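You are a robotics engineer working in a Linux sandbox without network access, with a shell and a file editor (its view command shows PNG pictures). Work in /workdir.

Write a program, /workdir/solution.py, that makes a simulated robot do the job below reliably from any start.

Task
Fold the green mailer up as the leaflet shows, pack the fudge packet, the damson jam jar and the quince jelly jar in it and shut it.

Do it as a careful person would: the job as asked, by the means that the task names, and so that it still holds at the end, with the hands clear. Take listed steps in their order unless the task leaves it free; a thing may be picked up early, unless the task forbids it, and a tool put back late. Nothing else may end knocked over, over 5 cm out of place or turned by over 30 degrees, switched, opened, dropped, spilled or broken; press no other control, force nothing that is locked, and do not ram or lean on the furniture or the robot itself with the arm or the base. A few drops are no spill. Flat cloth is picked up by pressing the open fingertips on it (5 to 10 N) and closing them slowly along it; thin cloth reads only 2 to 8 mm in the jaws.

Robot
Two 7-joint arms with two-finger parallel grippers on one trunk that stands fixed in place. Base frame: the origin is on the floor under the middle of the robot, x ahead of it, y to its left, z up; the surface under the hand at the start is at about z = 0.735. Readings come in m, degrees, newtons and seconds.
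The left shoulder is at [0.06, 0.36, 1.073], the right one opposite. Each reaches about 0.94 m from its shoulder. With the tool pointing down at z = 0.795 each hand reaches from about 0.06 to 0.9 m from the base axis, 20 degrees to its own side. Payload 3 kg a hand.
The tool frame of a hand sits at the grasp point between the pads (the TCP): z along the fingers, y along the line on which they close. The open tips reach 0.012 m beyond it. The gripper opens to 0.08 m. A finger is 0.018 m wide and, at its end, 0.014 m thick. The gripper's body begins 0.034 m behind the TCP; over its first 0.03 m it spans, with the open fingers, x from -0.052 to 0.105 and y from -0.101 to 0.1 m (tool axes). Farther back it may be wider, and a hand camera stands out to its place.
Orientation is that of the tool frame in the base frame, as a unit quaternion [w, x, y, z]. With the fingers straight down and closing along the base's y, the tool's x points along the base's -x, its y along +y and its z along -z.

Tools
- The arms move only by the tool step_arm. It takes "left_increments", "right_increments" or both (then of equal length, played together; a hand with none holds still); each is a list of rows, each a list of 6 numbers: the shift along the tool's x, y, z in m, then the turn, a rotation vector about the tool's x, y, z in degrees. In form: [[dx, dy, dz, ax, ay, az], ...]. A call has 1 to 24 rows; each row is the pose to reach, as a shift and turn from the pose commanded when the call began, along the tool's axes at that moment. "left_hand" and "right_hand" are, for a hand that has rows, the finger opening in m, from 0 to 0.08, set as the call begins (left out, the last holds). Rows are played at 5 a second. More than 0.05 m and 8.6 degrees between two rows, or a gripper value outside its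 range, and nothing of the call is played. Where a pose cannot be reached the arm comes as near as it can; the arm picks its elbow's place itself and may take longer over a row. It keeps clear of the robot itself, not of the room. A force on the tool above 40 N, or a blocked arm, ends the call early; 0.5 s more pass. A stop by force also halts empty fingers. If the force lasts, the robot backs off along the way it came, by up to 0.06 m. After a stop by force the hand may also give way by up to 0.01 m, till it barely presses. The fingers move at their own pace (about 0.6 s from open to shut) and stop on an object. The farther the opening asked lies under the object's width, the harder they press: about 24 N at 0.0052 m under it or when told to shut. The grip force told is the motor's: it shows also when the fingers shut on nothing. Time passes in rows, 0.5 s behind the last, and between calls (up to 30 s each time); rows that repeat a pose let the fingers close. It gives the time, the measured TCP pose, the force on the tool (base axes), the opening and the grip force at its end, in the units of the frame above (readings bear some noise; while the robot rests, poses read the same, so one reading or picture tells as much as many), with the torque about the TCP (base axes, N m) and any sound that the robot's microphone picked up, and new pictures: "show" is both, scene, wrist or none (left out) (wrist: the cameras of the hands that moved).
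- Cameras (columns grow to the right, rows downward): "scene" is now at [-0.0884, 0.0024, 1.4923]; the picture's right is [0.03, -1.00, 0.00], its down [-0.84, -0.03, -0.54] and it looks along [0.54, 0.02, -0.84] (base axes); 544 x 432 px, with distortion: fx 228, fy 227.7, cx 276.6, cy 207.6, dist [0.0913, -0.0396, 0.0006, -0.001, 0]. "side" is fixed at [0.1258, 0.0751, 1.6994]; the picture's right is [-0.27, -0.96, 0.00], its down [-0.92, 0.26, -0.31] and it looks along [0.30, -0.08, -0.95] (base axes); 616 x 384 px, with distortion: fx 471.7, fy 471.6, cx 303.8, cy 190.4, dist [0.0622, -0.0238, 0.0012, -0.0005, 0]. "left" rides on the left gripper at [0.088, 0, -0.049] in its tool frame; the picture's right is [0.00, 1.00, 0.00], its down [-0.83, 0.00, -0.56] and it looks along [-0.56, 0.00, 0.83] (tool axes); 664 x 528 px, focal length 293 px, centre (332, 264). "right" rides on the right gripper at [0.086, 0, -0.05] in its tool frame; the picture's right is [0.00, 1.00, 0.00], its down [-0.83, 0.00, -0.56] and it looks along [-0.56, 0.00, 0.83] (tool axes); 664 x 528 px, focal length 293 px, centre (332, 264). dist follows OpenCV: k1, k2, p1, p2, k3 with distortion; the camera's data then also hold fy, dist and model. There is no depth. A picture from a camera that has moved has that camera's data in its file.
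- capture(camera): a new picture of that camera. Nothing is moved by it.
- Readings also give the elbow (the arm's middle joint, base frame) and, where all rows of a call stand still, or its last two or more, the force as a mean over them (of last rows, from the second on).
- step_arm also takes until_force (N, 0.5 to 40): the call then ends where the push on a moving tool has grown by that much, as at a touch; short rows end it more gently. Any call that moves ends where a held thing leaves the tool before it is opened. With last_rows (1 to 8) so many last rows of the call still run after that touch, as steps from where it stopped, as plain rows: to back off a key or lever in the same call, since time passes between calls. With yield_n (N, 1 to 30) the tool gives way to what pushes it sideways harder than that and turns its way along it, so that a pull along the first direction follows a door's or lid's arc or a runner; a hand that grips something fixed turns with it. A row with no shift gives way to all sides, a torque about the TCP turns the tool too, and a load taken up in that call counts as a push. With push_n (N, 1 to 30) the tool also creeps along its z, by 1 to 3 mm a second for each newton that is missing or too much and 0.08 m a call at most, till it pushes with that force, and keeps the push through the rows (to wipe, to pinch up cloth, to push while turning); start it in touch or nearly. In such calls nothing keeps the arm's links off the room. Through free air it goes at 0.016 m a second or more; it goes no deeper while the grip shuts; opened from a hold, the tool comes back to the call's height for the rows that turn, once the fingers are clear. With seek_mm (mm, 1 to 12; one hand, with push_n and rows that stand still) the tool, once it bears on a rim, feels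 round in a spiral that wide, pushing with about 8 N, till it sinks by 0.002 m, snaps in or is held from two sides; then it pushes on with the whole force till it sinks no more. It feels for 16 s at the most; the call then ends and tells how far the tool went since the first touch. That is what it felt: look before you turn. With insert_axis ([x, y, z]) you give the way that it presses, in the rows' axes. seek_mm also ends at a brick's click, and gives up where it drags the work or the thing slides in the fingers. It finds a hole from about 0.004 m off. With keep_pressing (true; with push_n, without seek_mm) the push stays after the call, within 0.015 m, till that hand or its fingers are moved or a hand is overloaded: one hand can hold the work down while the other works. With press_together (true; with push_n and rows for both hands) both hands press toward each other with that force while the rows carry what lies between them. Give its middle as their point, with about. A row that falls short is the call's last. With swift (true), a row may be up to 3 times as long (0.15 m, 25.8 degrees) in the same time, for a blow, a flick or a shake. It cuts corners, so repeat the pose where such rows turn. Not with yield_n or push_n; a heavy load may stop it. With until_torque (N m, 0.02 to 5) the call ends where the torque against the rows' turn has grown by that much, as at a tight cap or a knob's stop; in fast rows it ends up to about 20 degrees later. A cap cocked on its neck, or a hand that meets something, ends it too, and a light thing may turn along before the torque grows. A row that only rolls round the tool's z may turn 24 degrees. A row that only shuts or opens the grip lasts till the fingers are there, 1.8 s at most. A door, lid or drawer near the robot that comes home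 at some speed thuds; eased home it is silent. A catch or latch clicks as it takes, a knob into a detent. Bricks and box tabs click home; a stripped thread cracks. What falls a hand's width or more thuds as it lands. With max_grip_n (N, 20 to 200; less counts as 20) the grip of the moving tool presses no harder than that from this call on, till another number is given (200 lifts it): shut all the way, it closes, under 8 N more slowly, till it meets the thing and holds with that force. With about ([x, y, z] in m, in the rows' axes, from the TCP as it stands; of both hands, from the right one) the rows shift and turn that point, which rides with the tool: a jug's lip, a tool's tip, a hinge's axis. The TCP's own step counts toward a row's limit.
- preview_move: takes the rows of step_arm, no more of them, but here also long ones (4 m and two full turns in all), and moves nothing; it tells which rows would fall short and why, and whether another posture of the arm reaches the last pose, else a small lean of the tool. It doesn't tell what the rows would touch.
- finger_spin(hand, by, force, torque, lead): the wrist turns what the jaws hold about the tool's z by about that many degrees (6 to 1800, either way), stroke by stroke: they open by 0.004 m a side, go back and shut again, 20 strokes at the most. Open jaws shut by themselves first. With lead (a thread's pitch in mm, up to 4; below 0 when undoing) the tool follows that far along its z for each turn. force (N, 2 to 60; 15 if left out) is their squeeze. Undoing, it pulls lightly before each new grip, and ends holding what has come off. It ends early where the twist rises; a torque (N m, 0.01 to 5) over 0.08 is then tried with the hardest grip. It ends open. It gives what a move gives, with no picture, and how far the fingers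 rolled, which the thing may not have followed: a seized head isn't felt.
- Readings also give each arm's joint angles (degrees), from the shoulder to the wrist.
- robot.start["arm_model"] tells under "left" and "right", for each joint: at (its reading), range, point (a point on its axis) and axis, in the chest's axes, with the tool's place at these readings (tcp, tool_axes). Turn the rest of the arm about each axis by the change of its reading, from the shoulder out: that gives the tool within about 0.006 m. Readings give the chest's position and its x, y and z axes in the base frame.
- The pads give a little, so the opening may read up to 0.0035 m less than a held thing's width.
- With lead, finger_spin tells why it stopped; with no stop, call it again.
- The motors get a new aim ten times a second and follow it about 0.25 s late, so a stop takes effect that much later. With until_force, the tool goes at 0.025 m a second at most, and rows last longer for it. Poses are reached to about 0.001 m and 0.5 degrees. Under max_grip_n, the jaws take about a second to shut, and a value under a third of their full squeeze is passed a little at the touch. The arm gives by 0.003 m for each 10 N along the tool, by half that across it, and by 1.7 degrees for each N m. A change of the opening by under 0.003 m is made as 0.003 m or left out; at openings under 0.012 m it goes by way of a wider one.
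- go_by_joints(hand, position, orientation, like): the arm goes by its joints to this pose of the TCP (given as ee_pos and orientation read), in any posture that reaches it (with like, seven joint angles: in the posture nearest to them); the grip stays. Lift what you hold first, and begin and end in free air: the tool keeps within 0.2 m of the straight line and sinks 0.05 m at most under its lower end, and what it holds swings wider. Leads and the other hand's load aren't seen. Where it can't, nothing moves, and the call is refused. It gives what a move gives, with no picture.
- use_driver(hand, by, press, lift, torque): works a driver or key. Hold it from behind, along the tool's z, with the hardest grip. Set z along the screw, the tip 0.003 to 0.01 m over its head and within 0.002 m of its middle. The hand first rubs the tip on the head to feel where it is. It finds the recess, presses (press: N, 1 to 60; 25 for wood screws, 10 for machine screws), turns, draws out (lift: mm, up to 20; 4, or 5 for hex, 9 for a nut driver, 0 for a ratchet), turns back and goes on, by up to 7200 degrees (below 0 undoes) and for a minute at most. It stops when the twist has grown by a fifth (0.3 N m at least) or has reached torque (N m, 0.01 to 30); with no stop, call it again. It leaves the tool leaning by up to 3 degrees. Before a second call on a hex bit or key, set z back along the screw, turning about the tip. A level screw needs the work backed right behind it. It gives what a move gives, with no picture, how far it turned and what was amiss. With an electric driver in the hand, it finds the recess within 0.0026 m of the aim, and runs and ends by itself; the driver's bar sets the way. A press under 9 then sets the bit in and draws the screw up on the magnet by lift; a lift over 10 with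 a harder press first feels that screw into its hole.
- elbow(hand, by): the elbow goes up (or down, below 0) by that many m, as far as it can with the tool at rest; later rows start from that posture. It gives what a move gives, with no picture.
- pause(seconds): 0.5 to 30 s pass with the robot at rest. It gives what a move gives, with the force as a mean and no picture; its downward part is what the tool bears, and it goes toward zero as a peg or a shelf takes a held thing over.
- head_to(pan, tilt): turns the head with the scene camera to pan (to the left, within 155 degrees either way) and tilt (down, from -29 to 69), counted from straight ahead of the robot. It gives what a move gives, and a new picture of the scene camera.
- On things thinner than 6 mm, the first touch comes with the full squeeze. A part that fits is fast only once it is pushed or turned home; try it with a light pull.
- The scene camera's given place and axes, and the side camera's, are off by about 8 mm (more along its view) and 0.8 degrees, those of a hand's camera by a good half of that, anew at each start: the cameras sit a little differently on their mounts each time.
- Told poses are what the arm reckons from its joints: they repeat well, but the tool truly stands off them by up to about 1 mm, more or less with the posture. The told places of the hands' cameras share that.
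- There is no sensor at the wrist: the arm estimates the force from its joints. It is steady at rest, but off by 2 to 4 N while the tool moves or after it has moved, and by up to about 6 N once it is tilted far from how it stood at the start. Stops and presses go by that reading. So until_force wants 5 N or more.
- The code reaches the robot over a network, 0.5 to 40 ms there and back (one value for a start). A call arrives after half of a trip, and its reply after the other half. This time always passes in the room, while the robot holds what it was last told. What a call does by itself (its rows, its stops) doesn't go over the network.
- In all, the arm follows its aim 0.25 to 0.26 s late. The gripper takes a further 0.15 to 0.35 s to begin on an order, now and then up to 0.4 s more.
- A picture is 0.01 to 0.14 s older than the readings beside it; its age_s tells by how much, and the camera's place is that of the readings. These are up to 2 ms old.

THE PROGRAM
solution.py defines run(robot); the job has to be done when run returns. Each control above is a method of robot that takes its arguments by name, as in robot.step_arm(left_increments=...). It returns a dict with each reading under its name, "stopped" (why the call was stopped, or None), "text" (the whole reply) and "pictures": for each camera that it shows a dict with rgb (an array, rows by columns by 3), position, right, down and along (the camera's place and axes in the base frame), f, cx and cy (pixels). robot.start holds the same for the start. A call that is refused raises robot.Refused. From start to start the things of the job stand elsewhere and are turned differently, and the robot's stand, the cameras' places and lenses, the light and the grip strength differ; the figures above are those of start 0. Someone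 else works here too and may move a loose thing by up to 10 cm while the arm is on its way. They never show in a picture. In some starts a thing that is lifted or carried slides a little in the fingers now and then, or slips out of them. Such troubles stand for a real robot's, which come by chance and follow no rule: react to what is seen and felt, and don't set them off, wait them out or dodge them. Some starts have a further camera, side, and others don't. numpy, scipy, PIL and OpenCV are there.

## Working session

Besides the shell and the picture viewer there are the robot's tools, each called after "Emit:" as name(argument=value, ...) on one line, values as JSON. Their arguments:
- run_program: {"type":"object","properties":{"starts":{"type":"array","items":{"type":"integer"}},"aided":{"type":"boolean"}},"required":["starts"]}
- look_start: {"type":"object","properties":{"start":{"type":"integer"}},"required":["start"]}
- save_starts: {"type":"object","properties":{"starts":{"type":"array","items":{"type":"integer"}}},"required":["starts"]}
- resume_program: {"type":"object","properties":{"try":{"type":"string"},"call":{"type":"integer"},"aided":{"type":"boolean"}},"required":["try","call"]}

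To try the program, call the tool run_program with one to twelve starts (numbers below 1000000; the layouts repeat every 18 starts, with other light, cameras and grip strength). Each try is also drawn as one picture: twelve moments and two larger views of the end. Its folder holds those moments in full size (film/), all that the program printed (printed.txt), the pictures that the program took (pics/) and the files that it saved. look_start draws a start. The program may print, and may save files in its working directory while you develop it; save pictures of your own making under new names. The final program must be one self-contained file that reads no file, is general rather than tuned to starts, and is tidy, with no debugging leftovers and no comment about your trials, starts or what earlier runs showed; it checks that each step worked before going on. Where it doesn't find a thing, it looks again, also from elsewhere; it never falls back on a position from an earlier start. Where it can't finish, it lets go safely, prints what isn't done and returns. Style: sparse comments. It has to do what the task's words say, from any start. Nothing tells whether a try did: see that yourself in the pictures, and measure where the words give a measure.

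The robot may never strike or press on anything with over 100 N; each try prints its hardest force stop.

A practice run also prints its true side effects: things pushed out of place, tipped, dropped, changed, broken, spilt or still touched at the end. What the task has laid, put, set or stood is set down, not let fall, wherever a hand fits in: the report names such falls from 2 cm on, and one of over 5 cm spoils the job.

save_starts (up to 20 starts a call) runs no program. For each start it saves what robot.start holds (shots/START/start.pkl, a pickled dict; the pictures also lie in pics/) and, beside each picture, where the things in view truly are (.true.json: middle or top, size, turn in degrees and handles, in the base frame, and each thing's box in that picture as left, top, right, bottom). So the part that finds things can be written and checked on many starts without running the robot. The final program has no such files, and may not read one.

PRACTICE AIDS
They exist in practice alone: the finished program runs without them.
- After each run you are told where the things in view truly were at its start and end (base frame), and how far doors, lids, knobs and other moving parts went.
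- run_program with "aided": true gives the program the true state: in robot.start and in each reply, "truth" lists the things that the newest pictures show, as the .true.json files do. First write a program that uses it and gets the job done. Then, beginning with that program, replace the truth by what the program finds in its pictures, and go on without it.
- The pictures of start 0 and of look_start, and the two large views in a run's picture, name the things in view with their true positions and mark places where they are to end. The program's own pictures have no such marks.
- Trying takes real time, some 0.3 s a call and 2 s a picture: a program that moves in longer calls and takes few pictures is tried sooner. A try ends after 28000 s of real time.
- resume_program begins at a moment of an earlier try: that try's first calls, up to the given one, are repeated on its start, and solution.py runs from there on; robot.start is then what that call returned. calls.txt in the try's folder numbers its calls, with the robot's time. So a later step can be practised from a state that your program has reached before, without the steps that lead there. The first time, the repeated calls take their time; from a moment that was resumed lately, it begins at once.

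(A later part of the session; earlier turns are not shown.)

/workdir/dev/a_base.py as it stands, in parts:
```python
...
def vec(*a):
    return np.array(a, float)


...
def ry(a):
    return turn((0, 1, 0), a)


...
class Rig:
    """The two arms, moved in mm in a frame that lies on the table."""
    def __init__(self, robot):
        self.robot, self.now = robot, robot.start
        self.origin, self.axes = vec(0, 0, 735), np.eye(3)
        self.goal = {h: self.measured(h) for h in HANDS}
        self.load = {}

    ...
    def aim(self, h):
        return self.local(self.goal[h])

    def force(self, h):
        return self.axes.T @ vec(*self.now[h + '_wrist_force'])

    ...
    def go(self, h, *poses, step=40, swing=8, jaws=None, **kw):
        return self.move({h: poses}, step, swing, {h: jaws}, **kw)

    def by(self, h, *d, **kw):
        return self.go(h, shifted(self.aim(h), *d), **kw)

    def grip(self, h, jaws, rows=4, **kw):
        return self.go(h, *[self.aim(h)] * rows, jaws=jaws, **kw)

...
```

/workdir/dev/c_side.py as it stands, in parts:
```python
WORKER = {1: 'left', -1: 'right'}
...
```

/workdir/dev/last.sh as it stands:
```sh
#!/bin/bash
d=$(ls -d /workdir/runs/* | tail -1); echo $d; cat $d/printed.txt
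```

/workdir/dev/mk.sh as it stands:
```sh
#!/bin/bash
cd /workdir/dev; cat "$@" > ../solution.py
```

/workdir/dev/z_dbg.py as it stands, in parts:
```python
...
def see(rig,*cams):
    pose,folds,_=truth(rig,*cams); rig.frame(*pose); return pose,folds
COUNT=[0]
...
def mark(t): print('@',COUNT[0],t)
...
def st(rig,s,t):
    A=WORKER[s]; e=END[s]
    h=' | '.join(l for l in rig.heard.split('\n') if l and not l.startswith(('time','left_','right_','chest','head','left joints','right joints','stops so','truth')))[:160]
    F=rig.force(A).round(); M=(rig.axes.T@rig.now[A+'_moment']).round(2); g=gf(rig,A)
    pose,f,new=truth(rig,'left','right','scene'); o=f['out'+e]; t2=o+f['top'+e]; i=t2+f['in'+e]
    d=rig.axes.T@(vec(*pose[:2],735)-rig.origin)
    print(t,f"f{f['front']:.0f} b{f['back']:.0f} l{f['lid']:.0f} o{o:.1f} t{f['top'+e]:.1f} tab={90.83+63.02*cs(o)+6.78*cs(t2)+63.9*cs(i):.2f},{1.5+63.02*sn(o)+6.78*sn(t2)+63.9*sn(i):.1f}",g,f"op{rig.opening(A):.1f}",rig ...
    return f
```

Emit:
resume_program(try="083_start4", call=279, aided=true)

```text
start 4: the program ran to its end; ended at 478 s after 91 calls; force stops 0; side effects: treat fudge broken; treat box left side is still touched; treat box left inner is still touched; picture: runs/084_start4/film.png
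truly, at the start (base frame, m): green mailer middle [0.458, 0.042, 0.736], turned 40.0 degrees; fudge packet middle [0.344, -0.242, 0.744], turned 117.0 degrees; green mailer inside top [0.455, 0.046, 0.738], turned 40.0 degrees; damson jam jar middle [0.414, 0.286, 0.755], turned -87.0 degrees; quince jelly jar middle [0.563, 0.285, 0.755], turned -8.0 degrees; green mailer left front ear middle [0.424, -0.088, 0.736], turned to -0.0 degrees (shut 90.0, open 0.0); green mailer left outer wall middle [0.363, -0.036, 0.736], turned to -0.0 degrees (shut 90.0, open 0.0); green mailer left wall top middle [0.336, -0.058, 0.736], turned to -0.0 degrees (shut 90.0, open 0.0); green mailer left inner wall middle [0.31, -0.079, 0.736], turned to -0.0 degrees (shut 90.0, open 0.0); green mailer front wall middle [0.509, -0.019, 0.736], turned to 0.0 degrees (shut 90.0, open 0.0); green mailer right inner wall middle [0.605, 0.164, 0.736], turned to -0.0 degrees (shut 90.0, open 0.0); green mailer left back ear middle [0.324, 0.034, 0.736], turned to 0.0 degrees (shut 90.0, open 0.0); green mailer right wall top middle [0.579, 0.143, 0.736], turned to -0.0 degrees (shut 90.0, open 0.0); green mailer right lid wing middle [0.435, 0.23, 0.736], turned to 0.0 degrees (shut 90.0, open 0.0); green mailer right back ear middle [0.491, 0.173, 0.736], turned to 0.0 degrees (shut 90.0, open 0.0); green mailer back wall middle [0.406, 0.105, 0.736], turned to -0.0 degrees (shut 90.0, open 0.0)
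truly, at the end (base frame, m): green mailer middle [0.465, -0.004, 0.736], turned 90.0 degrees; fudge packet middle [0.42, -0.44, 0.744], turned -180.0 degrees; damson jam jar middle [0.381, 0.47, 0.755], turned -87.0 degrees; quince jelly jar middle [0.5, 0.47, 0.755], turned -8.0 degrees; green mailer left front ear middle [0.501, -0.092, 0.771], turned to 89.4 degrees (shut 90.0, open 0.0); green mailer left inner wall middle [0.464, -0.083, 0.773], turned to 111.8 degrees (shut 90.0, open 0.0); green mailer left outer wall middle [0.464, -0.095, 0.768], turned to 89.7 degrees (shut 90.0, open 0.0); green mailer left wall top middle [0.464, -0.093, 0.802], turned to 55.6 degrees (shut 90.0, open 0.0); green mailer front wall middle [0.522, -0.004, 0.767], turned to 74.9 degrees (shut 90.0, open 0.0); green mailer back wall middle [0.407, -0.004, 0.767], turned to 75.1 degrees (shut 90.0, open 0.0); green mailer left lid wing middle [0.387, -0.107, 0.843], turned to 0.0 degrees (shut 90.0, open 0.0); green mailer lid middle [0.387, -0.004, 0.843], turned to -0.1 degrees (shut 90.0, open 0.0); green mailer right front ear middle [0.501, 0.084, 0.771], turned to 87.2 degrees (shut 90.0, open 0.0); green mailer right back ear middle [0.428, 0.088, 0.771], turned to 77.3 degrees (shut 90.0, open 0.0); green mailer right outer wall middle [0.465, 0.104, 0.763], turned to 57.1 degrees (shut 90.0, open 0.0); green mailer tuck flap middle [0.368, -0.004, 0.916], turned to 0.1 degrees (shut 90.0, open 0.0)
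truly, parts that move: green mailer left front ear turns from 90 (shut) to 0 (open) degrees: -0 at the start, -0 to 90.4 on the way, 89.4 at the end; green mailer left outer wall turns from 90 (shut) to 0 (open) degrees: -0 at the start, -0 to 90.4 on the way, 89.7 at the end; green mailer left wall top turns from 90 (shut) to 0 (open) degrees: -0 at the start, -0 to 78.5 on the way, 55.6 at the end; green mailer left inner wall turns from 90 (shut) to 0 (open) degrees: -0 at the start, -0 to 120.5 on the way, 111.8 at the end; green mailer front wall turns from 90 (shut) to 0 (open) degrees: 0 at the start, 0 to 81.6 on the way, 74.9 at the end; green mailer right inner wall turns from 90 (shut) to 0 (open) degrees: -0 at the start, -0 to -0 on the way, -0 at the end; green mailer left back ear turns from 90 (shut) to 0 (open) degrees: 0 at the start, 0 to 0 on the way, 0 at the end; green mailer right wall top turns from 90 (shut) to 0 (open) degrees: -0 at the start, -0 to -0 on the way, -0 at the end
10,8 f80 b80 l0 o90.0 t70.1 tab=84.45,2.9 g=15.5 op9.9 [-87. -19.  42.] [-2. -1. 13.] [-0.09  0.15 -0.05] box2,-4,-2.4 
  pr f80 b80 l0 o90.2 t69.8 tab=84.46,2.9 g=11.9 op10.0 [-86. -19.  42.] [-2.  4. 25.] [-0.19  0.24 -0.02] box2,-4,-2.4 
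  op f78 b78 l0 o89.4 t66.3 tab=73.99,4.4 g=1.9 op16.3 [-87. -19.  42.] [ 1. -0.  3.] [ 0.1   0.16 -0.05] box-1,-1,-1.0 
4,9.5 f78 b78 l0 o90.4 t61.0 tab=84.44,3.9 g=7.5 op9.2 [-87. -20.  42.] [0. 0. 6.] [ 0.08  0.06 -0.05] box1,-1,-0.4 
  pr f78 b78 l0 o90.4 t62.9 tab=83.33,3.7 g=0.5 op10.3 [-86. -21.  42.] [-4.  1. 26.] [-0.4  -0.04 -0.02] box2,-1,-0.3 
  op f76 b76 l0 o89.5 t60.2 tab=71.04,5.7 g=0.4 op18.1 [-86. -19.  43.] [ 1. -1.  3.] [0.15 0.13 0.01] box-2,-0,-0.7 
4,8 f76 b77 l0 o90.4 t59.6 tab=84.52,4.0 g=20.0 op8.9 [-86. -19.  43.] [-0. -1.  4.] [ 0.18 -0.2  -0.08] box1,1,0.3 
  pr f76 b77 l0 o90.4 t59.5 tab=84.41,4.0 g=19.4 op9.0 [-86. -19.  43.] [-5.  4. 26.] [-0.17 -0.18 -0.05] box2,1,0.2 
  op f76 b77 l0 o90.0 t55.4 tab=70.66,6.2 g=0.7 op18.1 [-86. -19.  43.] [ 1. -1.  3.] [0.02 0.19 0.  ] box-2,0,-0.3 
10,6.5 f76 b77 l0 o90.4 t59.2 tab=84.43,4.0 g=23.3 op9.0 [-86. -19.  42.] [-2. -2. 11.] [ 0.04 -0.04 -0.05] box2,0,-0.6 
  pr f76 b77 l0 o90.4 t59.2 tab=84.43,4.0 g=23.6 op9.0 [-86. -19.  42.] [-4.  3. 25.] [ 0.01 -0.06 -0.08] box2,0,-0.5 
  op f76 b77 l0 o90.1 t55.5 tab=71.19,6.0 g=0.6 op18.1 [-86. -19.  43.] [ 0. -2.  2.] [0.3  0.22 0.04] box-1,-0,-1.0 
4,10.5 f76 b77 l-0 o90.4 t57.3 tab=82.54,4.3 g=6.5 op10.2 [-86. -18.  43.] [ 0. -3.  4.] [0.4  0.07 0.05] box2,2,-0.9 
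  pr f76 b77 l-0 o90.4 t58.8 tab=83.12,4.1 g=8.9 op10.2 [-86. -18.  42.] [-3.  5. 25.] [-0.19  0.33  0.05] box2,1,-1.3 
  op f75 b75 l-0 o89.7 t55.6 tab=71.32,6.1 g=1.0 op18.3 [-86. -18.  42.] [ 1. -0.  1.] [0.25 0.21 0.  ] box-1,1,-1.8
```

```bash
cd /workdir/dev; ./last.sh
```

```text
/workdir/runs/084_start4
10,8 f80 b80 l0 o90.0 t70.1 tab=84.45,2.9 g=15.5 op9.9 [-87. -19.  42.] [-2. -1. 13.] [-0.09  0.15 -0.05] box2,-4,-2.4 
  pr f80 b80 l0 o90.2 t69.8 tab=84.46,2.9 g=11.9 op10.0 [-86. -19.  42.] [-2.  4. 25.] [-0.19  0.24 -0.02] box2,-4,-2.4 
  op f78 b78 l0 o89.4 t66.3 tab=73.99,4.4 g=1.9 op16.3 [-87. -19.  42.] [ 1. -0.  3.] [ 0.1   0.16 -0.05] box-1,-1,-1.0 
4,9.5 f78 b78 l0 o90.4 t61.0 tab=84.44,3.9 g=7.5 op9.2 [-87. -20.  42.] [0. 0. 6.] [ 0.08  0.06 -0.05] box1,-1,-0.4 
  pr f78 b78 l0 o90.4 t62.9 tab=83.33,3.7 g=0.5 op10.3 [-86. -21.  42.] [-4.  1. 26.] [-0.4  -0.04 -0.02] box2,-1,-0.3 
  op f76 b76 l0 o89.5 t60.2 tab=71.04,5.7 g=0.4 op18.1 [-86. -19.  43.] [ 1. -1.  3.] [0.15 0.13 0.01] box-2,-0,-0.7 
4,8 f76 b77 l0 o90.4 t59.6 tab=84.52,4.0 g=20.0 op8.9 [-86. -19.  43.] [-0. -1.  4.] [ 0.18 -0.2  -0.08] box1,1,0.3 
  pr f76 b77 l0 o90.4 t59.5 tab=84.41,4.0 g=19.4 op9.0 [-86. -19.  43.] [-5.  4. 26.] [-0.17 -0.18 -0.05] box2,1,0.2 
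  op f76 b77 l0 o90.0 t55.4 tab=70.66,6.2 g=0.7 op18.1 [-86. -19.  43.] [ 1. -1.  3.] [0.02 0.19 0.  ] box-2,0,-0.3 
10,6.5 f76 b77 l0 o90.4 t59.2 tab=84.43,4.0 g=23.3 op9.0 [-86. -19.  42.] [-2. -2. 11.] [ 0.04 -0.04 -0.05] box2,0,-0.6 
  pr f76 b77 l0 o90.4 t59.2 tab=84.43,4.0 g=23.6 op9.0 [-86. -19.  42.] [-4.  3. 25.] [ 0.01 -0.06 -0.08] box2,0,-0.5 
  op f76 b77 l0 o90.1 t55.5 tab=71.19,6.0 g=0.6 op18.1 [-86. -19.  43.] [ 0. -2.  2.] [0.3  0.22 0.04] box-1,-0,-1.0 
4,10.5 f76 b77 l-0 o90.4 t57.3 tab=82.54,4.3 g=6.5 op10.2 [-86. -18.  43.] [ 0. -3.  4.] [0.4  0.07 0.05] box2,2,-0.9 
  pr f76 b77 l-0 o90.4 t58.8 tab=83.12,4.1 g=8.9 op10.2 [-86. -18.  42.] [-3.  5. 25.] [-0.19  0.33  0.05] box2,1,-1.3 
  op f75 b75 l-0 o89.7 t55.6 tab=71.32,6.1 g=1.0 op18.3 [-86. -18.  42.] [ 1. -0.  1.] [0.25 0.21 0.  ] box-1,1,-1.8 
```

```bash
cd /workdir/dev; cat > m7.py <<'EOF'
def run(robot):
    rig=Rig(robot); COUNT[0]=279; s=-1; A,B=WORKER[s],WORKER[-s]; _,f=see(rig,"left","right","scene")
    S=lambda t: st(rig,s,t)
    def press(n):
        for i in range(6):
            e=n-rig.force(A)[2]
            if abs(e)<1.5: break
            rig.by(A,0,0,-np.clip(e/3.2,-4,3),step=1)
            if 'click' in rig.heard: return True
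    press(11); rig.grip(A,11,4); S('11')
    mark('pre')
    for a in range(1,9):
        p,R=rig.aim(A); piv=vec(s*87,-30,50); Q=ry(-s)
        rig.go(A,(piv+Q@(p-piv),Q@R),swing=.3); S(f'lean{a}')
        if 'click' in rig.heard: return
    press(26); S('pr')
EOF
./mk.sh a_base.py z_dbg.py b_flat.py c_side.py m7.py
```

```text
(no output)
```

Emit:
resume_program(try="083_start4", call=279, aided=true)

```text
start 4: the program ran to its end; ended at 439 s after 45 calls; force stops 0; side effects: treat fudge broken; treat box left side is still touched; treat box left inner is still touched; treat box left roll is still touched; picture: runs/085_start4/film.png
truly, at the start (base frame, m): green mailer middle [0.458, 0.042, 0.736], turned 40.0 degrees; fudge packet middle [0.344, -0.242, 0.744], turned 117.0 degrees; green mailer inside top [0.455, 0.046, 0.738], turned 40.0 degrees; damson jam jar middle [0.414, 0.286, 0.755], turned -87.0 degrees; quince jelly jar middle [0.563, 0.285, 0.755], turned -8.0 degrees; green mailer left front ear middle [0.424, -0.088, 0.736], turned to -0.0 degrees (shut 90.0, open 0.0); green mailer left outer wall middle [0.363, -0.036, 0.736], turned to -0.0 degrees (shut 90.0, open 0.0); green mailer left wall top middle [0.336, -0.058, 0.736], turned to -0.0 degrees (shut 90.0, open 0.0); green mailer left inner wall middle [0.31, -0.079, 0.736], turned to -0.0 degrees (shut 90.0, open 0.0); green mailer front wall middle [0.509, -0.019, 0.736], turned to 0.0 degrees (shut 90.0, open 0.0); green mailer right inner wall middle [0.605, 0.164, 0.736], turned to -0.0 degrees (shut 90.0, open 0.0); green mailer left back ear middle [0.324, 0.034, 0.736], turned to 0.0 degrees (shut 90.0, open 0.0); green mailer right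 wall top middle [0.579, 0.143, 0.736], turned to -0.0 degrees (shut 90.0, open 0.0); green mailer right lid wing middle [0.435, 0.23, 0.736], turned to 0.0 degrees (shut 90.0, open 0.0); green mailer right back ear middle [0.491, 0.173, 0.736], turned to 0.0 degrees (shut 90.0, open 0.0); green mailer back wall middle [0.406, 0.105, 0.736], turned to -0.0 degrees (shut 90.0, open 0.0)
truly, at the end (base frame, m): green mailer middle [0.468, -0.002, 0.737], turned 90.0 degrees; fudge packet middle [0.42, -0.44, 0.744], turned -180.0 degrees; green mailer inside top [0.464, -0.002, 0.738], turned 90.0 degrees; damson jam jar middle [0.381, 0.47, 0.755], turned -87.0 degrees; quince jelly jar middle [0.5, 0.47, 0.755], turned -8.0 degrees; green mailer left front ear middle [0.501, -0.089, 0.77], turned to 90.0 degrees (shut 90.0, open 0.0); green mailer left inner wall middle [0.468, -0.086, 0.771], turned to 107.1 degrees (shut 90.0, open 0.0); green mailer left outer wall middle [0.468, -0.093, 0.768], turned to 89.9 degrees (shut 90.0, open 0.0); green mailer left wall top middle [0.468, -0.089, 0.801], turned to 73.0 degrees (shut 90.0, open 0.0); green mailer front wall middle [0.523, -0.002, 0.767], turned to 79.7 degrees (shut 90.0, open 0.0); green mailer left lid wing middle [0.4, -0.104, 0.845], turned to 0.0 degrees (shut 90.0, open 0.0); green mailer back wall middle [0.414, -0.002, 0.768], turned to 79.7 degrees (shut 90.0, open 0.0); green mailer lid middle [0.4, -0.002, 0.845], turned to 0.1 degrees (shut 90.0, open 0.0); green mailer right front ear middle [0.502, 0.086, 0.77], turned to 87.2 degrees (shut 90.0, open 0.0); green mailer right back ear middle [0.435, 0.089, 0.77], turned to 80.5 degrees (shut 90.0, open 0.0); green mailer tuck flap middle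 [0.386, -0.002, 0.919], turned to 0.1 degrees (shut 90.0, open 0.0)
truly, parts that move: green mailer left front ear turns from 90 (shut) to 0 (open) degrees: -0 at the start, -0 to 91.8 on the way, 90 at the end; green mailer left outer wall turns from 90 (shut) to 0 (open) degrees: -0 at the start, -0 to 90.4 on the way, 89.9 at the end; green mailer left wall top turns from 90 (shut) to 0 (open) degrees: -0 at the start, -0 to 77.8 on the way, 73 at the end; green mailer left inner wall turns from 90 (shut) to 0 (open) degrees: -0 at the start, -0 to 109.6 on the way, 107.1 at the end; green mailer front wall turns from 90 (shut) to 0 (open) degrees: 0 at the start, 0 to 80.1 on the way, 79.7 at the end; green mailer right inner wall turns from 90 (shut) to 0 (open) degrees: -0 at the start, -0 to -0 on the way, -0 at the end; green mailer left back ear turns from 90 (shut) to 0 (open) degrees: 0 at the start, 0 to 0 on the way, 0 at the end; green mailer right wall top turns from 90 (shut) to 0 (open) degrees: -0 at the start, -0 to -0 on the way, -0 at the end
11 f80 b80 l0 o89.5 t71.8 tab=78.28,3.1 g=16.1 op13.3 [-86. -20.  41.] [ 1. -2. 12.] [0.01 0.24 0.11] box1,-3,-1.4 
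@ 287 pre
lean1 f80 b80 l0 o89.9 t71.0 tab=78.41,3.1 g=15.9 op13.2 [-86. -20.  41.] [ 0. -1. 12.] [-0.11 -0.01  0.04] box1,-3,-1.5 
lean2 f80 b80 l0 o90.3 t69.9 tab=79.22,3.1 g=10.8 op12.9 [-86. -20.  41.] [ 1. -1. 12.] [-0.17 -0.09 -0.16] box1,-3,-1.4 
lean3 f80 b80 l0 o90.4 t69.8 tab=79.33,3.1 g=10.9 op13.0 [-86. -20.  42.] [ 2. -0. 11.] [-0.15 -0.22 -0.17] box1,-3,-1.4 
lean4 f80 b80 l0 o90.3 t69.5 tab=80.24,3.1 g=10.6 op12.8 [-86. -20.  41.] [ 2. -2. 11.] [-0.19 -0.01  0.04] box1,-2,-1.4 
lean5 f80 b80 l0 o90.2 t69.9 tab=82.12,3.0 g=8.2 op12.2 [-86. -20.  42.] [ 1. -1. 12.] [-0.16 -0.07  0.07] box1,-3,-1.4 
lean6 f80 b80 l0 o90.1 t69.9 tab=82.34,3.0 g=8.1 op12.3 [-87. -20.  42.] [ 1. -0. 11.] [-0.2  -0.19 -0.14] box1,-3,-1.4 
lean7 f80 b80 l0 o90.1 t69.9 tab=82.79,3.0 g=8.9 op12.5 [-87. -19.  42.] [-0.  0. 12.] [-0.25 -0.34 -0.09] box1,-2,-1.4 
lean8 f80 b80 l0 o89.9 t70.5 tab=84.55,2.9 g=9.9 op12.6 [-87. -19.  41.] [-0. -2. 10.] [-0.05 -0.3  -0.09] box1,-3,-1.8 
pr f80 b80 l0 o89.9 t73.0 tab=84.46,2.6 g=8.7 op12.2 [-87. -19.  41.] [-3.  4. 25.] [-0.25 -0.14 -0.08] box1,-3,-1.8
```

```bash
cd /workdir/dev; ./last.sh
```

```text
/workdir/runs/085_start4
11 f80 b80 l0 o89.5 t71.8 tab=78.28,3.1 g=16.1 op13.3 [-86. -20.  41.] [ 1. -2. 12.] [0.01 0.24 0.11] box1,-3,-1.4 
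@ 287 pre
lean1 f80 b80 l0 o89.9 t71.0 tab=78.41,3.1 g=15.9 op13.2 [-86. -20.  41.] [ 0. -1. 12.] [-0.11 -0.01  0.04] box1,-3,-1.5 
lean2 f80 b80 l0 o90.3 t69.9 tab=79.22,3.1 g=10.8 op12.9 [-86. -20.  41.] [ 1. -1. 12.] [-0.17 -0.09 -0.16] box1,-3,-1.4 
lean3 f80 b80 l0 o90.4 t69.8 tab=79.33,3.1 g=10.9 op13.0 [-86. -20.  42.] [ 2. -0. 11.] [-0.15 -0.22 -0.17] box1,-3,-1.4 
lean4 f80 b80 l0 o90.3 t69.5 tab=80.24,3.1 g=10.6 op12.8 [-86. -20.  41.] [ 2. -2. 11.] [-0.19 -0.01  0.04] box1,-2,-1.4 
lean5 f80 b80 l0 o90.2 t69.9 tab=82.12,3.0 g=8.2 op12.2 [-86. -20.  42.] [ 1. -1. 12.] [-0.16 -0.07  0.07] box1,-3,-1.4 
lean6 f80 b80 l0 o90.1 t69.9 tab=82.34,3.0 g=8.1 op12.3 [-87. -20.  42.] [ 1. -0. 11.] [-0.2  -0.19 -0.14] box1,-3,-1.4 
lean7 f80 b80 l0 o90.1 t69.9 tab=82.79,3.0 g=8.9 op12.5 [-87. -19.  42.] [-0.  0. 12.] [-0.25 -0.34 -0.09] box1,-2,-1.4 
lean8 f80 b80 l0 o89.9 t70.5 tab=84.55,2.9 g=9.9 op12.6 [-87. -19.  41.] [-0. -2. 10.] [-0.05 -0.3  -0.09] box1,-3,-1.8 
pr f80 b80 l0 o89.9 t73.0 tab=84.46,2.6 g=8.7 op12.2 [-87. -19.  41.] [-3.  4. 25.] [-0.25 -0.14 -0.08] box1,-3,-1.8 
```

```bash
cd /workdir/dev; tail -3 ../runs/085_start4/calls.txt; cat > m7.py <<'EOF'
def run(robot):
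    rig=Rig(robot); COUNT[0]=321; s=-1; A,B=WORKER[s],WORKER[-s]; _,f=see(rig,"left","right","scene")
    S=lambda t: st(rig,s,t)
    def press(n):
        for i in range(6):
            e=n-rig.force(A)[2]
            if abs(e)<1.5: break
            rig.by(A,0,0,-np.clip(e/3.2,-4,3),step=1)
            if 'click' in rig.heard: return True
    S('0')
    press(30); S('30')
    for a in range(7,1,-1):
        p,R=rig.aim(A); piv=vec(s*87,-30,50); Q=ry(s)
        rig.go(A,(piv+Q@(p-piv),Q@R),swing=.3); S(f'lean{a}')
        if 'click' in rig.heard: return
EOF
./mk.sh a_base.py z_dbg.py b_flat.py c_side.py m7.py
```

```text
322 439.1 s capture
323 439.1 s capture
324 439.1 s capture
```

Emit:
resume_program(try="085_start4", call=321, aided=true)

```text
start 4: the program crashed; ended at 439 s after 3 calls; force stops 0; side effects: treat fudge broken; treat box left side is still touched; treat box left inner is still touched; treat box left roll is still touched; picture: runs/086_start4/film.png
truly, at the start (base frame, m): green mailer middle [0.458, 0.042, 0.736], turned 40.0 degrees; fudge packet middle [0.344, -0.242, 0.744], turned 117.0 degrees; green mailer inside top [0.455, 0.046, 0.738], turned 40.0 degrees; damson jam jar middle [0.414, 0.286, 0.755], turned -87.0 degrees; quince jelly jar middle [0.563, 0.285, 0.755], turned -8.0 degrees; green mailer left front ear middle [0.424, -0.088, 0.736], turned to -0.0 degrees (shut 90.0, open 0.0); green mailer left outer wall middle [0.363, -0.036, 0.736], turned to -0.0 degrees (shut 90.0, open 0.0); green mailer left wall top middle [0.336, -0.058, 0.736], turned to -0.0 degrees (shut 90.0, open 0.0); green mailer left inner wall middle [0.31, -0.079, 0.736], turned to -0.0 degrees (shut 90.0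, open 0.0); green mailer front wall middle [0.509, -0.019, 0.736], turned to 0.0 degrees (shut 90.0, open 0.0); green mailer right inner wall middle [0.605, 0.164, 0.736], turned to -0.0 degrees (shut 90.0, open 0.0); green mailer left back ear middle [0.324, 0.034, 0.736], turned to 0.0 degrees (shut 90.0, open 0.0); green mailer right wall top middle [0.579, 0.143, 0.736], turned to -0.0 degrees (shut 90.0, open 0.0); green mailer right lid wing middle [0.435, 0.23, 0.736], turned to 0.0 degrees (shut 90.0, open 0.0); green mailer right back ear middle [0.491, 0.173, 0.736], turned to 0.0 degrees (shut 90.0, open 0.0); green mailer back wall middle [0.406, 0.105, 0.736], turned to -0.0 degrees (shut 90.0, open 0.0)
truly, at the end (base frame, m): green mailer middle [0.468, -0.002, 0.737], turned 90.0 degrees; fudge packet middle [0.42, -0.44, 0.744], turned -180.0 degrees; green mailer inside top [0.464, -0.002, 0.738], turned 90.0 degrees; damson jam jar middle [0.381, 0.47, 0.755], turned -87.0 degrees; quince jelly jar middle [0.5, 0.47, 0.755], turned -8.0 degrees; green mailer left front ear middle [0.501, -0.089, 0.77], turned to 90.0 degrees (shut 90.0, open 0.0); green mailer left inner wall middle [0.468, -0.086, 0.771], turned to 107.1 degrees (shut 90.0, open 0.0); green mailer left outer wall middle [0.468, -0.093, 0.768], turned to 89.9 degrees (shut 90.0, open 0.0); green mailer left wall top middle [0.468, -0.089, 0.801], turned to 73.0 degrees (shut 90.0, open 0.0); green mailer front wall middle [0.523, -0.002, 0.767], turned to 79.7 degrees (shut 90.0, open 0.0); green mailer left lid wing middle [0.4, -0.104, 0.845], turned to 0.0 degrees (shut 90.0, open 0.0); green mailer back wall middle [0.414, -0.002, 0.768], turned to 79.7 degrees (shut 90.0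, open 0.0); green mailer lid middle [0.4, -0.002, 0.845], turned to 0.1 degrees (shut 90.0, open 0.0); green mailer right front ear middle [0.502, 0.086, 0.77], turned to 87.2 degrees (shut 90.0, open 0.0); green mailer right back ear middle [0.435, 0.089, 0.77], turned to 80.5 degrees (shut 90.0, open 0.0); green mailer tuck flap middle [0.386, -0.002, 0.919], turned to 0.1 degrees (shut 90.0, open 0.0)
truly, parts that move: green mailer left front ear turns from 90 (shut) to 0 (open) degrees: -0 at the start, -0 to 91.8 on the way, 90 at the end; green mailer left outer wall turns from 90 (shut) to 0 (open) degrees: -0 at the start, -0 to 90.4 on the way, 89.9 at the end; green mailer left wall top turns from 90 (shut) to 0 (open) degrees: -0 at the start, -0 to 77.8 on the way, 73 at the end; green mailer left inner wall turns from 90 (shut) to 0 (open) degrees: -0 at the start, -0 to 109.6 on the way, 107.1 at the end; green mailer front wall turns from 90 (shut) to 0 (open) degrees: 0 at the start, 0 to 80.1 on the way, 79.7 at the end; green mailer right inner wall turns from 90 (shut) to 0 (open) degrees: -0 at the start, -0 to -0 on the way, -0 at the end; green mailer left back ear turns from 90 (shut) to 0 (open) degrees: 0 at the start, 0 to 0 on the way, 0 at the end; green mailer right wall top turns from 90 (shut) to 0 (open) degrees: -0 at the start, -0 to -0 on the way, -0 at the end
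Traceback (most recent call last):
  File "solution.py", line 539, in run
    S('0')
    ~^^^^^
  File "solution.py", line 532, in <lambda>
    S=lambda t: st(rig,s,t)
                ~~^^^^^^^^^
  File "solution.py", line 316, in st
    h=' | '.join(l for l in rig.heard.split('\n') if l and not l.startswith(('time','left_','right_','chest','head','left joints','right joints','stops so','truth')))[:160]
                            ^^^^^^^^^
AttributeError: 'Rig' object has no attribute 'heard'
```

```bash
cd /workdir/dev; ./last.sh
```

```text
/workdir/runs/086_start4
Traceback (most recent call last):
  File "solution.py", line 539, in run
    S('0')
    ~^^^^^
  File "solution.py", line 532, in <lambda>
    S=lambda t: st(rig,s,t)
                ~~^^^^^^^^^
  File "solution.py", line 316, in st
    h=' | '.join(l for l in rig.heard.split('\n') if l and not l.startswith(('time','left_','right_','chest','head','left joints','right joints','stops so','truth')))[:160]
                            ^^^^^^^^^
AttributeError: 'Rig' object has no attribute 'heard'
```

```bash
cd /workdir/dev; sed -i "s/        self.load = {}/        self.heard = ''/" a_base.py; ./mk.sh a_base.py z_dbg.py b_flat.py c_side.py m7.py
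```

```text
(no output)
```

Emit:
resume_program(try="085_start4", call=321, aided=true)

```text
start 4: the program ran to its end; ended at 449 s after 35 calls; force stops 0; side effects: treat fudge broken; treat box left side is still touched; treat box left inner is still touched; treat box left roll is still touched; picture: runs/087_start4/film.png
truly, at the start (base frame, m): green mailer middle [0.458, 0.042, 0.736], turned 40.0 degrees; fudge packet middle [0.344, -0.242, 0.744], turned 117.0 degrees; green mailer inside top [0.455, 0.046, 0.738], turned 40.0 degrees; damson jam jar middle [0.414, 0.286, 0.755], turned -87.0 degrees; quince jelly jar middle [0.563, 0.285, 0.755], turned -8.0 degrees; green mailer left front ear middle [0.424, -0.088, 0.736], turned to -0.0 degrees (shut 90.0, open 0.0); green mailer left outer wall middle [0.363, -0.036, 0.736], turned to -0.0 degrees (shut 90.0, open 0.0); green mailer left wall top middle [0.336, -0.058, 0.736], turned to -0.0 degrees (shut 90.0, open 0.0); green mailer left inner wall middle [0.31, -0.079, 0.736], turned to -0.0 degrees (shut 90.0, open 0.0); green mailer front wall middle [0.509, -0.019, 0.736], turned to 0.0 degrees (shut 90.0, open 0.0); green mailer right inner wall middle [0.605, 0.164, 0.736], turned to -0.0 degrees (shut 90.0, open 0.0); green mailer left back ear middle [0.324, 0.034, 0.736], turned to 0.0 degrees (shut 90.0, open 0.0); green mailer right wall top middle [0.579, 0.143, 0.736], turned to -0.0 degrees (shut 90.0, open 0.0); green mailer right lid wing middle [0.435, 0.23, 0.736], turned to 0.0 degrees (shut 90.0, open 0.0); green mailer right back ear middle [0.491, 0.173, 0.736], turned to 0.0 degrees (shut 90.0, open 0.0); green mailer back wall middle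 [0.406, 0.105, 0.736], turned to -0.0 degrees (shut 90.0, open 0.0)
truly, at the end (base frame, m): green mailer middle [0.475, 0.002, 0.737], turned 86.0 degrees; fudge packet middle [0.42, -0.44, 0.744], turned -180.0 degrees; green mailer inside top [0.471, 0.002, 0.738], turned 86.0 degrees; damson jam jar middle [0.381, 0.47, 0.755], turned -87.0 degrees; quince jelly jar middle [0.5, 0.47, 0.755], turned -8.0 degrees; green mailer left front ear middle [0.502, -0.088, 0.77], turned to 89.8 degrees (shut 90.0, open 0.0); green mailer left inner wall middle [0.469, -0.083, 0.77], turned to 103.4 degrees (shut 90.0, open 0.0); green mailer left outer wall middle [0.469, -0.089, 0.768], turned to 89.7 degrees (shut 90.0, open 0.0); green mailer left wall top middle [0.469, -0.086, 0.8], turned to 76.8 degrees (shut 90.0, open 0.0); green mailer front wall middle [0.53, -0.002, 0.768], turned to 80.2 degrees (shut 90.0, open 0.0); green mailer left lid wing middle [0.401, -0.096, 0.845], turned to 0.0 degrees (shut 90.0, open 0.0); green mailer back wall middle [0.421, 0.005, 0.768], turned to 80.3 degrees (shut 90.0, open 0.0); green mailer lid middle [0.408, 0.006, 0.846], turned to 0.1 degrees (shut 90.0, open 0.0); green mailer right front ear middle [0.515, 0.087, 0.771], turned to 87.2 degrees (shut 90.0, open 0.0); green mailer right back ear middle [0.449, 0.094, 0.771], turned to 80.8 degrees (shut 90.0, open 0.0); green mailer tuck flap middle [0.396, 0.007, 0.92], turned to 0.1 degrees (shut 90.0, open 0.0)
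truly, parts that move: green mailer left front ear turns from 90 (shut) to 0 (open) degrees: -0 at the start, -0 to 90 on the way, 89.8 at the end; green mailer left outer wall turns from 90 (shut) to 0 (open) degrees: -0 at the start, -0 to 89.9 on the way, 89.7 at the end; green mailer left wall top turns from 90 (shut) to 0 (open) degrees: -0 at the start, -0 to 76.8 on the way, 76.8 at the end; green mailer left inner wall turns from 90 (shut) to 0 (open) degrees: -0 at the start, -0 to 107.2 on the way, 103.4 at the end; green mailer front wall turns from 90 (shut) to 0 (open) degrees: 0 at the start, 0 to 80.2 on the way, 80.2 at the end; green mailer right inner wall turns from 90 (shut) to 0 (open) degrees: -0 at the start, -0 to -0 on the way, -0 at the end; green mailer left back ear turns from 90 (shut) to 0 (open) degrees: 0 at the start, 0 to 0 on the way, 0 at the end; green mailer right wall top turns from 90 (shut) to 0 (open) degrees: -0 at the start, -0 to -0 on the way, -0 at the end
0 f80 b80 l0 o89.9 t73.1 tab=84.46,2.6 g=8.4 op12.2 [-88. -19.  41.] [-3.  3. 25.] [-0.25 -0.15 -0.08] box-0,0,-0.0 
30 f80 b80 l0 o89.8 t75.2 tab=84.50,2.4 g=8.0 op12.3 [-87. -19.  41.] [-5.  5. 30.] [-0.25 -0.12 -0.02] box0,0,0.0 
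lean7 f80 b80 l0 o89.8 t75.9 tab=84.37,2.3 g=7.6 op12.1 [-87. -20.  41.] [-6.  6. 31.] [-0.58  0.07 -0.12] box1,-1,-0.4 
lean6 f80 b80 l0 o89.8 t76.2 tab=84.36,2.3 g=8.4 op12.0 [-87. -20.  40.] [-2.  2. 26.] [-0.48  0.26 -0.03] box1,-2,-1.1 
lean5 f80 b80 l0 o89.7 t76.3 tab=84.14,2.3 g=7.6 op12.1 [-86. -20.  40.] [-2.  3. 27.] [-0.46  0.28 -0.05] box2,-3,-1.5 
lean4 f80 b80 l0 o89.7 t76.6 tab=84.46,2.2 g=7.9 op12.1 [-86. -20.  40.] [-2.  3. 26.] [-0.51  0.33 -0.09] box3,-5,-2.7 
lean3 f80 b80 l0 o89.7 t76.7 tab=84.46,2.2 g=7.6 op12.1 [-86. -20.  40.] [-1.  2. 27.] [-0.33  0.36 -0.06] box3,-6,-3.4 
lean2 f80 b80 l0 o89.7 t76.8 tab=84.46,2.2 g=7.5 op12.1 [-85. -21.  40.] [-0.  3. 28.] [-0.46  0.42  0.  ] box3,-7,-3.9
```

```bash
cd /workdir/dev; ./last.sh
```

```text
/workdir/runs/087_start4
0 f80 b80 l0 o89.9 t73.1 tab=84.46,2.6 g=8.4 op12.2 [-88. -19.  41.] [-3.  3. 25.] [-0.25 -0.15 -0.08] box-0,0,-0.0 
30 f80 b80 l0 o89.8 t75.2 tab=84.50,2.4 g=8.0 op12.3 [-87. -19.  41.] [-5.  5. 30.] [-0.25 -0.12 -0.02] box0,0,0.0 
lean7 f80 b80 l0 o89.8 t75.9 tab=84.37,2.3 g=7.6 op12.1 [-87. -20.  41.] [-6.  6. 31.] [-0.58  0.07 -0.12] box1,-1,-0.4 
lean6 f80 b80 l0 o89.8 t76.2 tab=84.36,2.3 g=8.4 op12.0 [-87. -20.  40.] [-2.  2. 26.] [-0.48  0.26 -0.03] box1,-2,-1.1 
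lean5 f80 b80 l0 o89.7 t76.3 tab=84.14,2.3 g=7.6 op12.1 [-86. -20.  40.] [-2.  3. 27.] [-0.46  0.28 -0.05] box2,-3,-1.5 
lean4 f80 b80 l0 o89.7 t76.6 tab=84.46,2.2 g=7.9 op12.1 [-86. -20.  40.] [-2.  3. 26.] [-0.51  0.33 -0.09] box3,-5,-2.7 
lean3 f80 b80 l0 o89.7 t76.7 tab=84.46,2.2 g=7.6 op12.1 [-86. -20.  40.] [-1.  2. 27.] [-0.33  0.36 -0.06] box3,-6,-3.4 
lean2 f80 b80 l0 o89.7 t76.8 tab=84.46,2.2 g=7.5 op12.1 [-85. -21.  40.] [-0.  3. 28.] [-0.46  0.42  0.  ] box3,-7,-3.9 
```

```bash
cd /workdir/dev; sed -n '/^def run/,$p' ../runs/074_start4/solution.py; cat ../runs/074_start4/printed.txt | head -40; cat m6.py
```

```text
def run(robot):
    rig=Rig(robot); COUNT[0]=203; s=-1; A,B=WORKER[s],WORKER[-s]; _,f=see(rig,"left","scene")
    rig.go(B,front_grip(s,90),step=3)
    hook(rig,s); rig.probe(A,(0,0,-2),12,12); print(); say(rig,'',A,B); look(rig,'palm','left','right','scene',only=ONLY); mark('palm')
    rig.grip(B,20); rig.by(A,0,3,0,step=1)
    let_go(rig,B,26); _,f=look(rig,'free','left','right','scene',only=ONLY); say(rig,'',A); mark('free')
    rest(rig,B)
    raise_lid(rig,s,f['back']); look(rig,'lid','left','right','scene',only=ONLY); say(rig,'',A,B); mark('lid')
    rig.grip(A,9.5,6); look(rig,'clamp','left','right','scene',only=ONLY); say(rig,gf(rig,A),A); mark('clamp')
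    z=(rig.aim(A)[0]-straddle(s,88,0,5)[0])[2]
    for dz,lean in ((-2,3),(-4,1),(-6,0),(-8,0),(-10,0),(-12,0)):
        rig.go(A,straddle(s,87.4,z+dz,lean,-15),step=2,swing=2); look(rig,f'{dz}','left','right','scene',only=ONLY); say(rig,gf(rig,A),A)
        if rig.force(A)[2]>29: break
over front=90 back=51 outL=86 topL=65 inL=76 |-1,0,0.1 
 r p=[-87 -23 53] F=[0 0 3] o=64 q=[  8  34  22 117  -7  53 -140]
   probe -0.6   probe -0.1   probe 1.7   probe 1.8   probe 6.9   probe 8.7   probe 13.7
 r p=[-87 -23 43] F=[ 0 4 18] o=63 q=[  8  35  22 118  -8  50 -141]
 l p=[ 68 -49 48] F=[-1 -1 1] o=3 q=[ -1 33 32 133 33  9 -96]
palm front=89 back=52 outL=87 topL=62 inL=85 |-1,-0,0.6 
@ 224 palm
free front=88 back=50 outL=87 topL=61 inL=86 |-1,0,0.6 
 r p=[-86 -23 43] F=[ 2 -4 13] o=64 q=[  8  35  22 118  -7  50 -140]
@ 231 free
lid front=88 back=90 lid=6 outL=88 topL=60 inL=87 |-1,0,0.6 
 r p=[-86 -23 43] F=[ 2 -4 14] o=64 q=[  8  35  22 118  -7  50 -140]
 l p=[ 96 13 136] F=[-1 3 3] o=56 q=[ 34  8  -5 145  84  35 -135]
@ 242 lid
clamp front=89 back=90 lid=4 outL=90 topL=63 inL=117 |1,-0,0.1 t1
g=14.8 r p=[-87 -23 43] F=[ 1 -4 14] o=11 q=[  8  35  22 118  -7  50 -140]
@ 246 clamp
-2 front=87 back=92 lid=4 outL=90 topL=64 inL=116 |1,-2,-1.6 
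g=3.7 r p=[-87 -22 41] F=[ 1 -4 14] o=10 q=[  6  35  24 119  -7  49 -144]
  MSG stopped in row 2 (right hand): the held thing left the tool; the commanded pose is now the measured one
  l p=[ 96 12 136] F=[0 1 2] o=56 q=[ 34  8  -5 144  84  35 -135]
  r p=[-87 -23 41] F=[ 1 -1 3] o=10 q=[  5  35  24 119  -7  48 -146]
-4 front=79 back=91 lid=3 outL=90 topL=64 inL=116 |1,-4,-3.0 
g=1.9 r p=[-87 -23 41] F=[ 1 -1 3] o=10 q=[  5  35  24 119  -7  48 -146]
-6 front=79 back=90 lid=3 outL=90 topL=66 inL=114 |2,-4,-3.1 
g=3.9 r p=[-87 -23 41] F=[-3 2 26] o=10 q=[  4  35  25 119  -7  47 -148]
-8 front=79 back=90 outL=90 topL=67 inL=112 |2,-4,-3.1 
g=4.6 r p=[-87 -23 40] F=[-4 4 31] o=10 q=[  4  35  25 120  -7  47 -148]
ONLY='front back outL topL inL fearL bearL'
def run(robot):
    rig=Rig(robot); COUNT[0]=111
    _,f=see(rig,'right','scene'); rig.grip('right',0)
    carry(rig,'right',(470,0,90)); let_go(rig,'right'); _,f=see(rig,'right','scene')
    for s in (1,-1):
        A,B=WORKER[s],WORKER[-s]
        take_front(rig,s,f['front'])
        if s<0: let_go(rig,A)
        _,f=see(rig,B,'scene'); mark('held')
        fold_ears(rig,s,f); raise_side(rig,s,f); _,f=look(rig,'side',A,'scene'); mark('side')
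    rig.go(B,*[front_grip(s,a) for a in (72,80,87)],step=5); see(rig,'left','scene'); look(rig,'B','left','scene'); mark('front')
    hook(rig,s); mark('hooked')
    let_go(rig,B,30); _,f=look(rig,'free','left','right','scene',only=ONLY); say(rig,'',A); mark('free')
```

```bash
cd /workdir/dev; cat > m7.py <<'EOF'
def run(robot):
    rig=Rig(robot); COUNT[0]=242; s=-1; A,B=WORKER[s],WORKER[-s]; _,f=see(rig,"left","right","scene")
    S=lambda t: st(rig,s,t)
    rig.by(A,0,3,-2,step=2)
    rig.grip(A,8,5); S('clamp'); mark('clamp')
    p,R=rig.aim(A); piv=vec(s*87.5,-20,50)
    for a in (2,4,5.5):
        Q=ry(s*a); rig.go(A,(piv+Q@(p-piv),Q@R),swing=1); S(f'un{a}')
    mark('un')
    for i in range(8):
        rig.by(A,0,0,-1.5,step=1); S('pr')
        if 'click' in rig.heard or np.linalg.norm(rig.force(A))>31: break
EOF
./mk.sh a_base.py z_dbg.py b_flat.py c_side.py m7.py
```

```text
(no output)
```

Emit:
resume_program(try="074_start4", call=242, aided=true)

```text
start 4: the program crashed; ended at 411 s after 12 calls; force stops 0; side effects: treat fudge broken; treat box right dust is still touched; treat box left side is still touched; treat box left inner is still touched; treat box front is still touched; treat box left roll is still touched; picture: runs/088_start4/film.png
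truly, at the start (base frame, m): green mailer middle [0.458, 0.042, 0.736], turned 40.0 degrees; fudge packet middle [0.344, -0.242, 0.744], turned 117.0 degrees; green mailer inside top [0.455, 0.046, 0.738], turned 40.0 degrees; damson jam jar middle [0.414, 0.286, 0.755], turned -87.0 degrees; quince jelly jar middle [0.563, 0.285, 0.755], turned -8.0 degrees; green mailer left front ear middle [0.424, -0.088, 0.736], turned to -0.0 degrees (shut 90.0, open 0.0); green mailer left outer wall middle [0.363, -0.036, 0.736], turned to -0.0 degrees (shut 90.0, open 0.0); green mailer left wall top middle [0.336, -0.058, 0.736], turned to -0.0 degrees (shut 90.0, open 0.0); green mailer left inner wall middle [0.31, -0.079, 0.736], turned to -0.0 degrees (shut 90.0, open 0.0); green mailer front wall middle [0.509, -0.019, 0.736], turned to 0.0 degrees (shut 90.0, open 0.0); green mailer right inner wall middle [0.605, 0.164, 0.736], turned to -0.0 degrees (shut 90.0, open 0.0); green mailer left back ear middle [0.324, 0.034, 0.736], turned to 0.0 degrees (shut 90.0, open 0.0); green mailer right wall top middle [0.579, 0.143, 0.736], turned to -0.0 degrees (shut 90.0, open 0.0); green mailer right lid wing middle [0.435, 0.23, 0.736], turned to 0.0 degrees (shut 90.0, open 0.0); green mailer right back ear middle [0.491, 0.173, 0.736], turned to 0.0 degrees (shut 90.0, open 0.0); green mailer back wall middle [0.406, 0.105, 0.736], turned to -0.0 degrees (shut 90.0, open 0.0)
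truly, at the end (base frame, m): green mailer middle [0.468, 0.001, 0.737], turned 90.0 degrees; fudge packet middle [0.42, -0.44, 0.744], turned -180.0 degrees; damson jam jar middle [0.381, 0.47, 0.755], turned -87.0 degrees; quince jelly jar middle [0.5, 0.47, 0.755], turned -8.0 degrees; green mailer left front ear middle [0.495, -0.086, 0.766], turned to 90.0 degrees (shut 90.0, open 0.0); green mailer left inner wall middle [0.468, -0.083, 0.772], turned to 116.7 degrees (shut 90.0, open 0.0); green mailer left outer wall middle [0.468, -0.09, 0.768], turned to 90.4 degrees (shut 90.0, open 0.0); green mailer left wall top middle [0.468, -0.086, 0.801], turned to 63.0 degrees (shut 90.0, open 0.0); green mailer right lid wing middle [0.426, 0.103, 0.846], turned to 2.8 degrees (shut 90.0, open 0.0); green mailer right inner wall middle [0.469, 0.144, 0.822], turned to 1.1 degrees (shut 90.0, open 0.0); green mailer right wall top middle [0.469, 0.127, 0.793], turned to 0.1 degrees (shut 90.0, open 0.0); green mailer front wall middle [0.517, 0.001, 0.768], turned to 91.3 degrees (shut 90.0, open 0.0); green mailer left lid wing middle [0.425, -0.101, 0.846], turned to 0.1 degrees (shut 90.0, open 0.0); green mailer lid middle [0.425, 0.001, 0.847], turned to 3.8 degrees (shut 90.0, open 0.0); green mailer right outer wall middle [0.469, 0.108, 0.764], turned to 58.3 degrees (shut 90.0, open 0.0); green mailer tuck flap middle [0.432, 0.001, 0.922], turned to 0.1 degrees (shut 90.0, open 0.0)
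truly, parts that move: green mailer left front ear turns from 90 (shut) to 0 (open) degrees: -0 at the start, -0 to 90 on the way, 90 at the end; green mailer left outer wall turns from 90 (shut) to 0 (open) degrees: -0 at the start, -0 to 90.4 on the way, 90.4 at the end; green mailer left wall top turns from 90 (shut) to 0 (open) degrees: -0 at the start, -0 to 63.1 on the way, 63 at the end; green mailer left inner wall turns from 90 (shut) to 0 (open) degrees: -0 at the start, -0 to 116.7 on the way, 116.7 at the end; green mailer front wall turns from 90 (shut) to 0 (open) degrees: 0 at the start, 0 to 91.4 on the way, 91.3 at the end; green mailer right inner wall turns from 90 (shut) to 0 (open) degrees: -0 at the start, -0 to 1.1 on the way, 1.1 at the end; green mailer left back ear turns from 90 (shut) to 0 (open) degrees: 0 at the start, 0 to 90 on the way, 90 at the end; green mailer right wall top turns from 90 (shut) to 0 (open) degrees: -0 at the start, -0 to 0.1 on the way, 0.1 at the end
clamp f91 b90 l5 o90.4 t63.1 tab=84.55,3.6 g=17.7 op11.0 [-86. -20.  42.] [-2. -2. 18.] [-0.01 -0.92 -0.11] box2,-1,-0.8 
@ 250 clamp
Traceback (most recent call last):
  File "solution.py", line 537, in run
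    Q=ry(s*a); rig.go(A,(piv+Q@(p-piv),Q@R),swing=1); S(f'un{a}')
                                                      ~^^^^^^^^^^
  File "solution.py", line 532, in <lambda>
    S=lambda t: st(rig,s,t)
                ~~^^^^^^^^^
  File "solution.py", line 320, in st
    print(t,f"f{f['front']:.0f} b{f['back']:.0f} l{f['lid']:.0f} o{o:.1f} t{f['top'+e]:.1f} tab={90.83+63.02*cs(o)+6.78*cs(t2)+63.9*cs(i):.2f},{1.5+63.02*sn(o)+6.78*sn(t2)+63.9*sn(i):.1f}",g,f"op{rig.opening(A):.1f}",rig.pose(A)[0].round(),F,M,f"box{d[0]:.0f},{d[1]:.0f},{wrap(pose[2]-np.degrees(np.arctan2(rig.axes[1,0],rig.axes[0,0]))):.1f}",h)
                                  ~^^^^^^^^
KeyError: 'back'
```

```bash
cd /workdir/dev; ./last.sh
```

```text
/workdir/runs/088_start4
clamp f91 b90 l5 o90.4 t63.1 tab=84.55,3.6 g=17.7 op11.0 [-86. -20.  42.] [-2. -2. 18.] [-0.01 -0.92 -0.11] box2,-1,-0.8 
@ 250 clamp
Traceback (most recent call last):
  File "solution.py", line 537, in run
    Q=ry(s*a); rig.go(A,(piv+Q@(p-piv),Q@R),swing=1); S(f'un{a}')
                                                      ~^^^^^^^^^^
  File "solution.py", line 532, in <lambda>
    S=lambda t: st(rig,s,t)
                ~~^^^^^^^^^
  File "solution.py", line 320, in st
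    print(t,f"f{f['front']:.0f} b{f['back']:.0f} l{f['lid']:.0f} o{o:.1f} t{f['top'+e]:.1f} tab={90.83+63.02*cs(o)+6.78*cs(t2)+63.9*cs(i):.2f},{1.5+63.02*sn(o)+6.78*sn(t2)+63.9*sn(i):.1f}",g,f"op{rig.opening(A):.1f}",rig.pose(A)[0].round(),F,M,f"box{d[0]:.0f},{d[1]:.0f},{wrap(pose[2]-np.degrees(np.arctan2(rig.axes[1,0],rig.axes[0,0]))):.1f}",h)
                                  ~^^^^^^^^
KeyError: 'back'
```

```bash
cd /workdir/dev; sed -i "s/pose,f,new=truth(rig,'left','right','scene'); o=f/pose,f,new=truth(rig,'left','right','scene'); f={**dict.fromkeys(TRUE,np.nan),**f}; o=f/" z_dbg.py; ./mk.sh a_base.py z_dbg.py b_flat.py c_side.py m7.py
```

```text
(no output)
```

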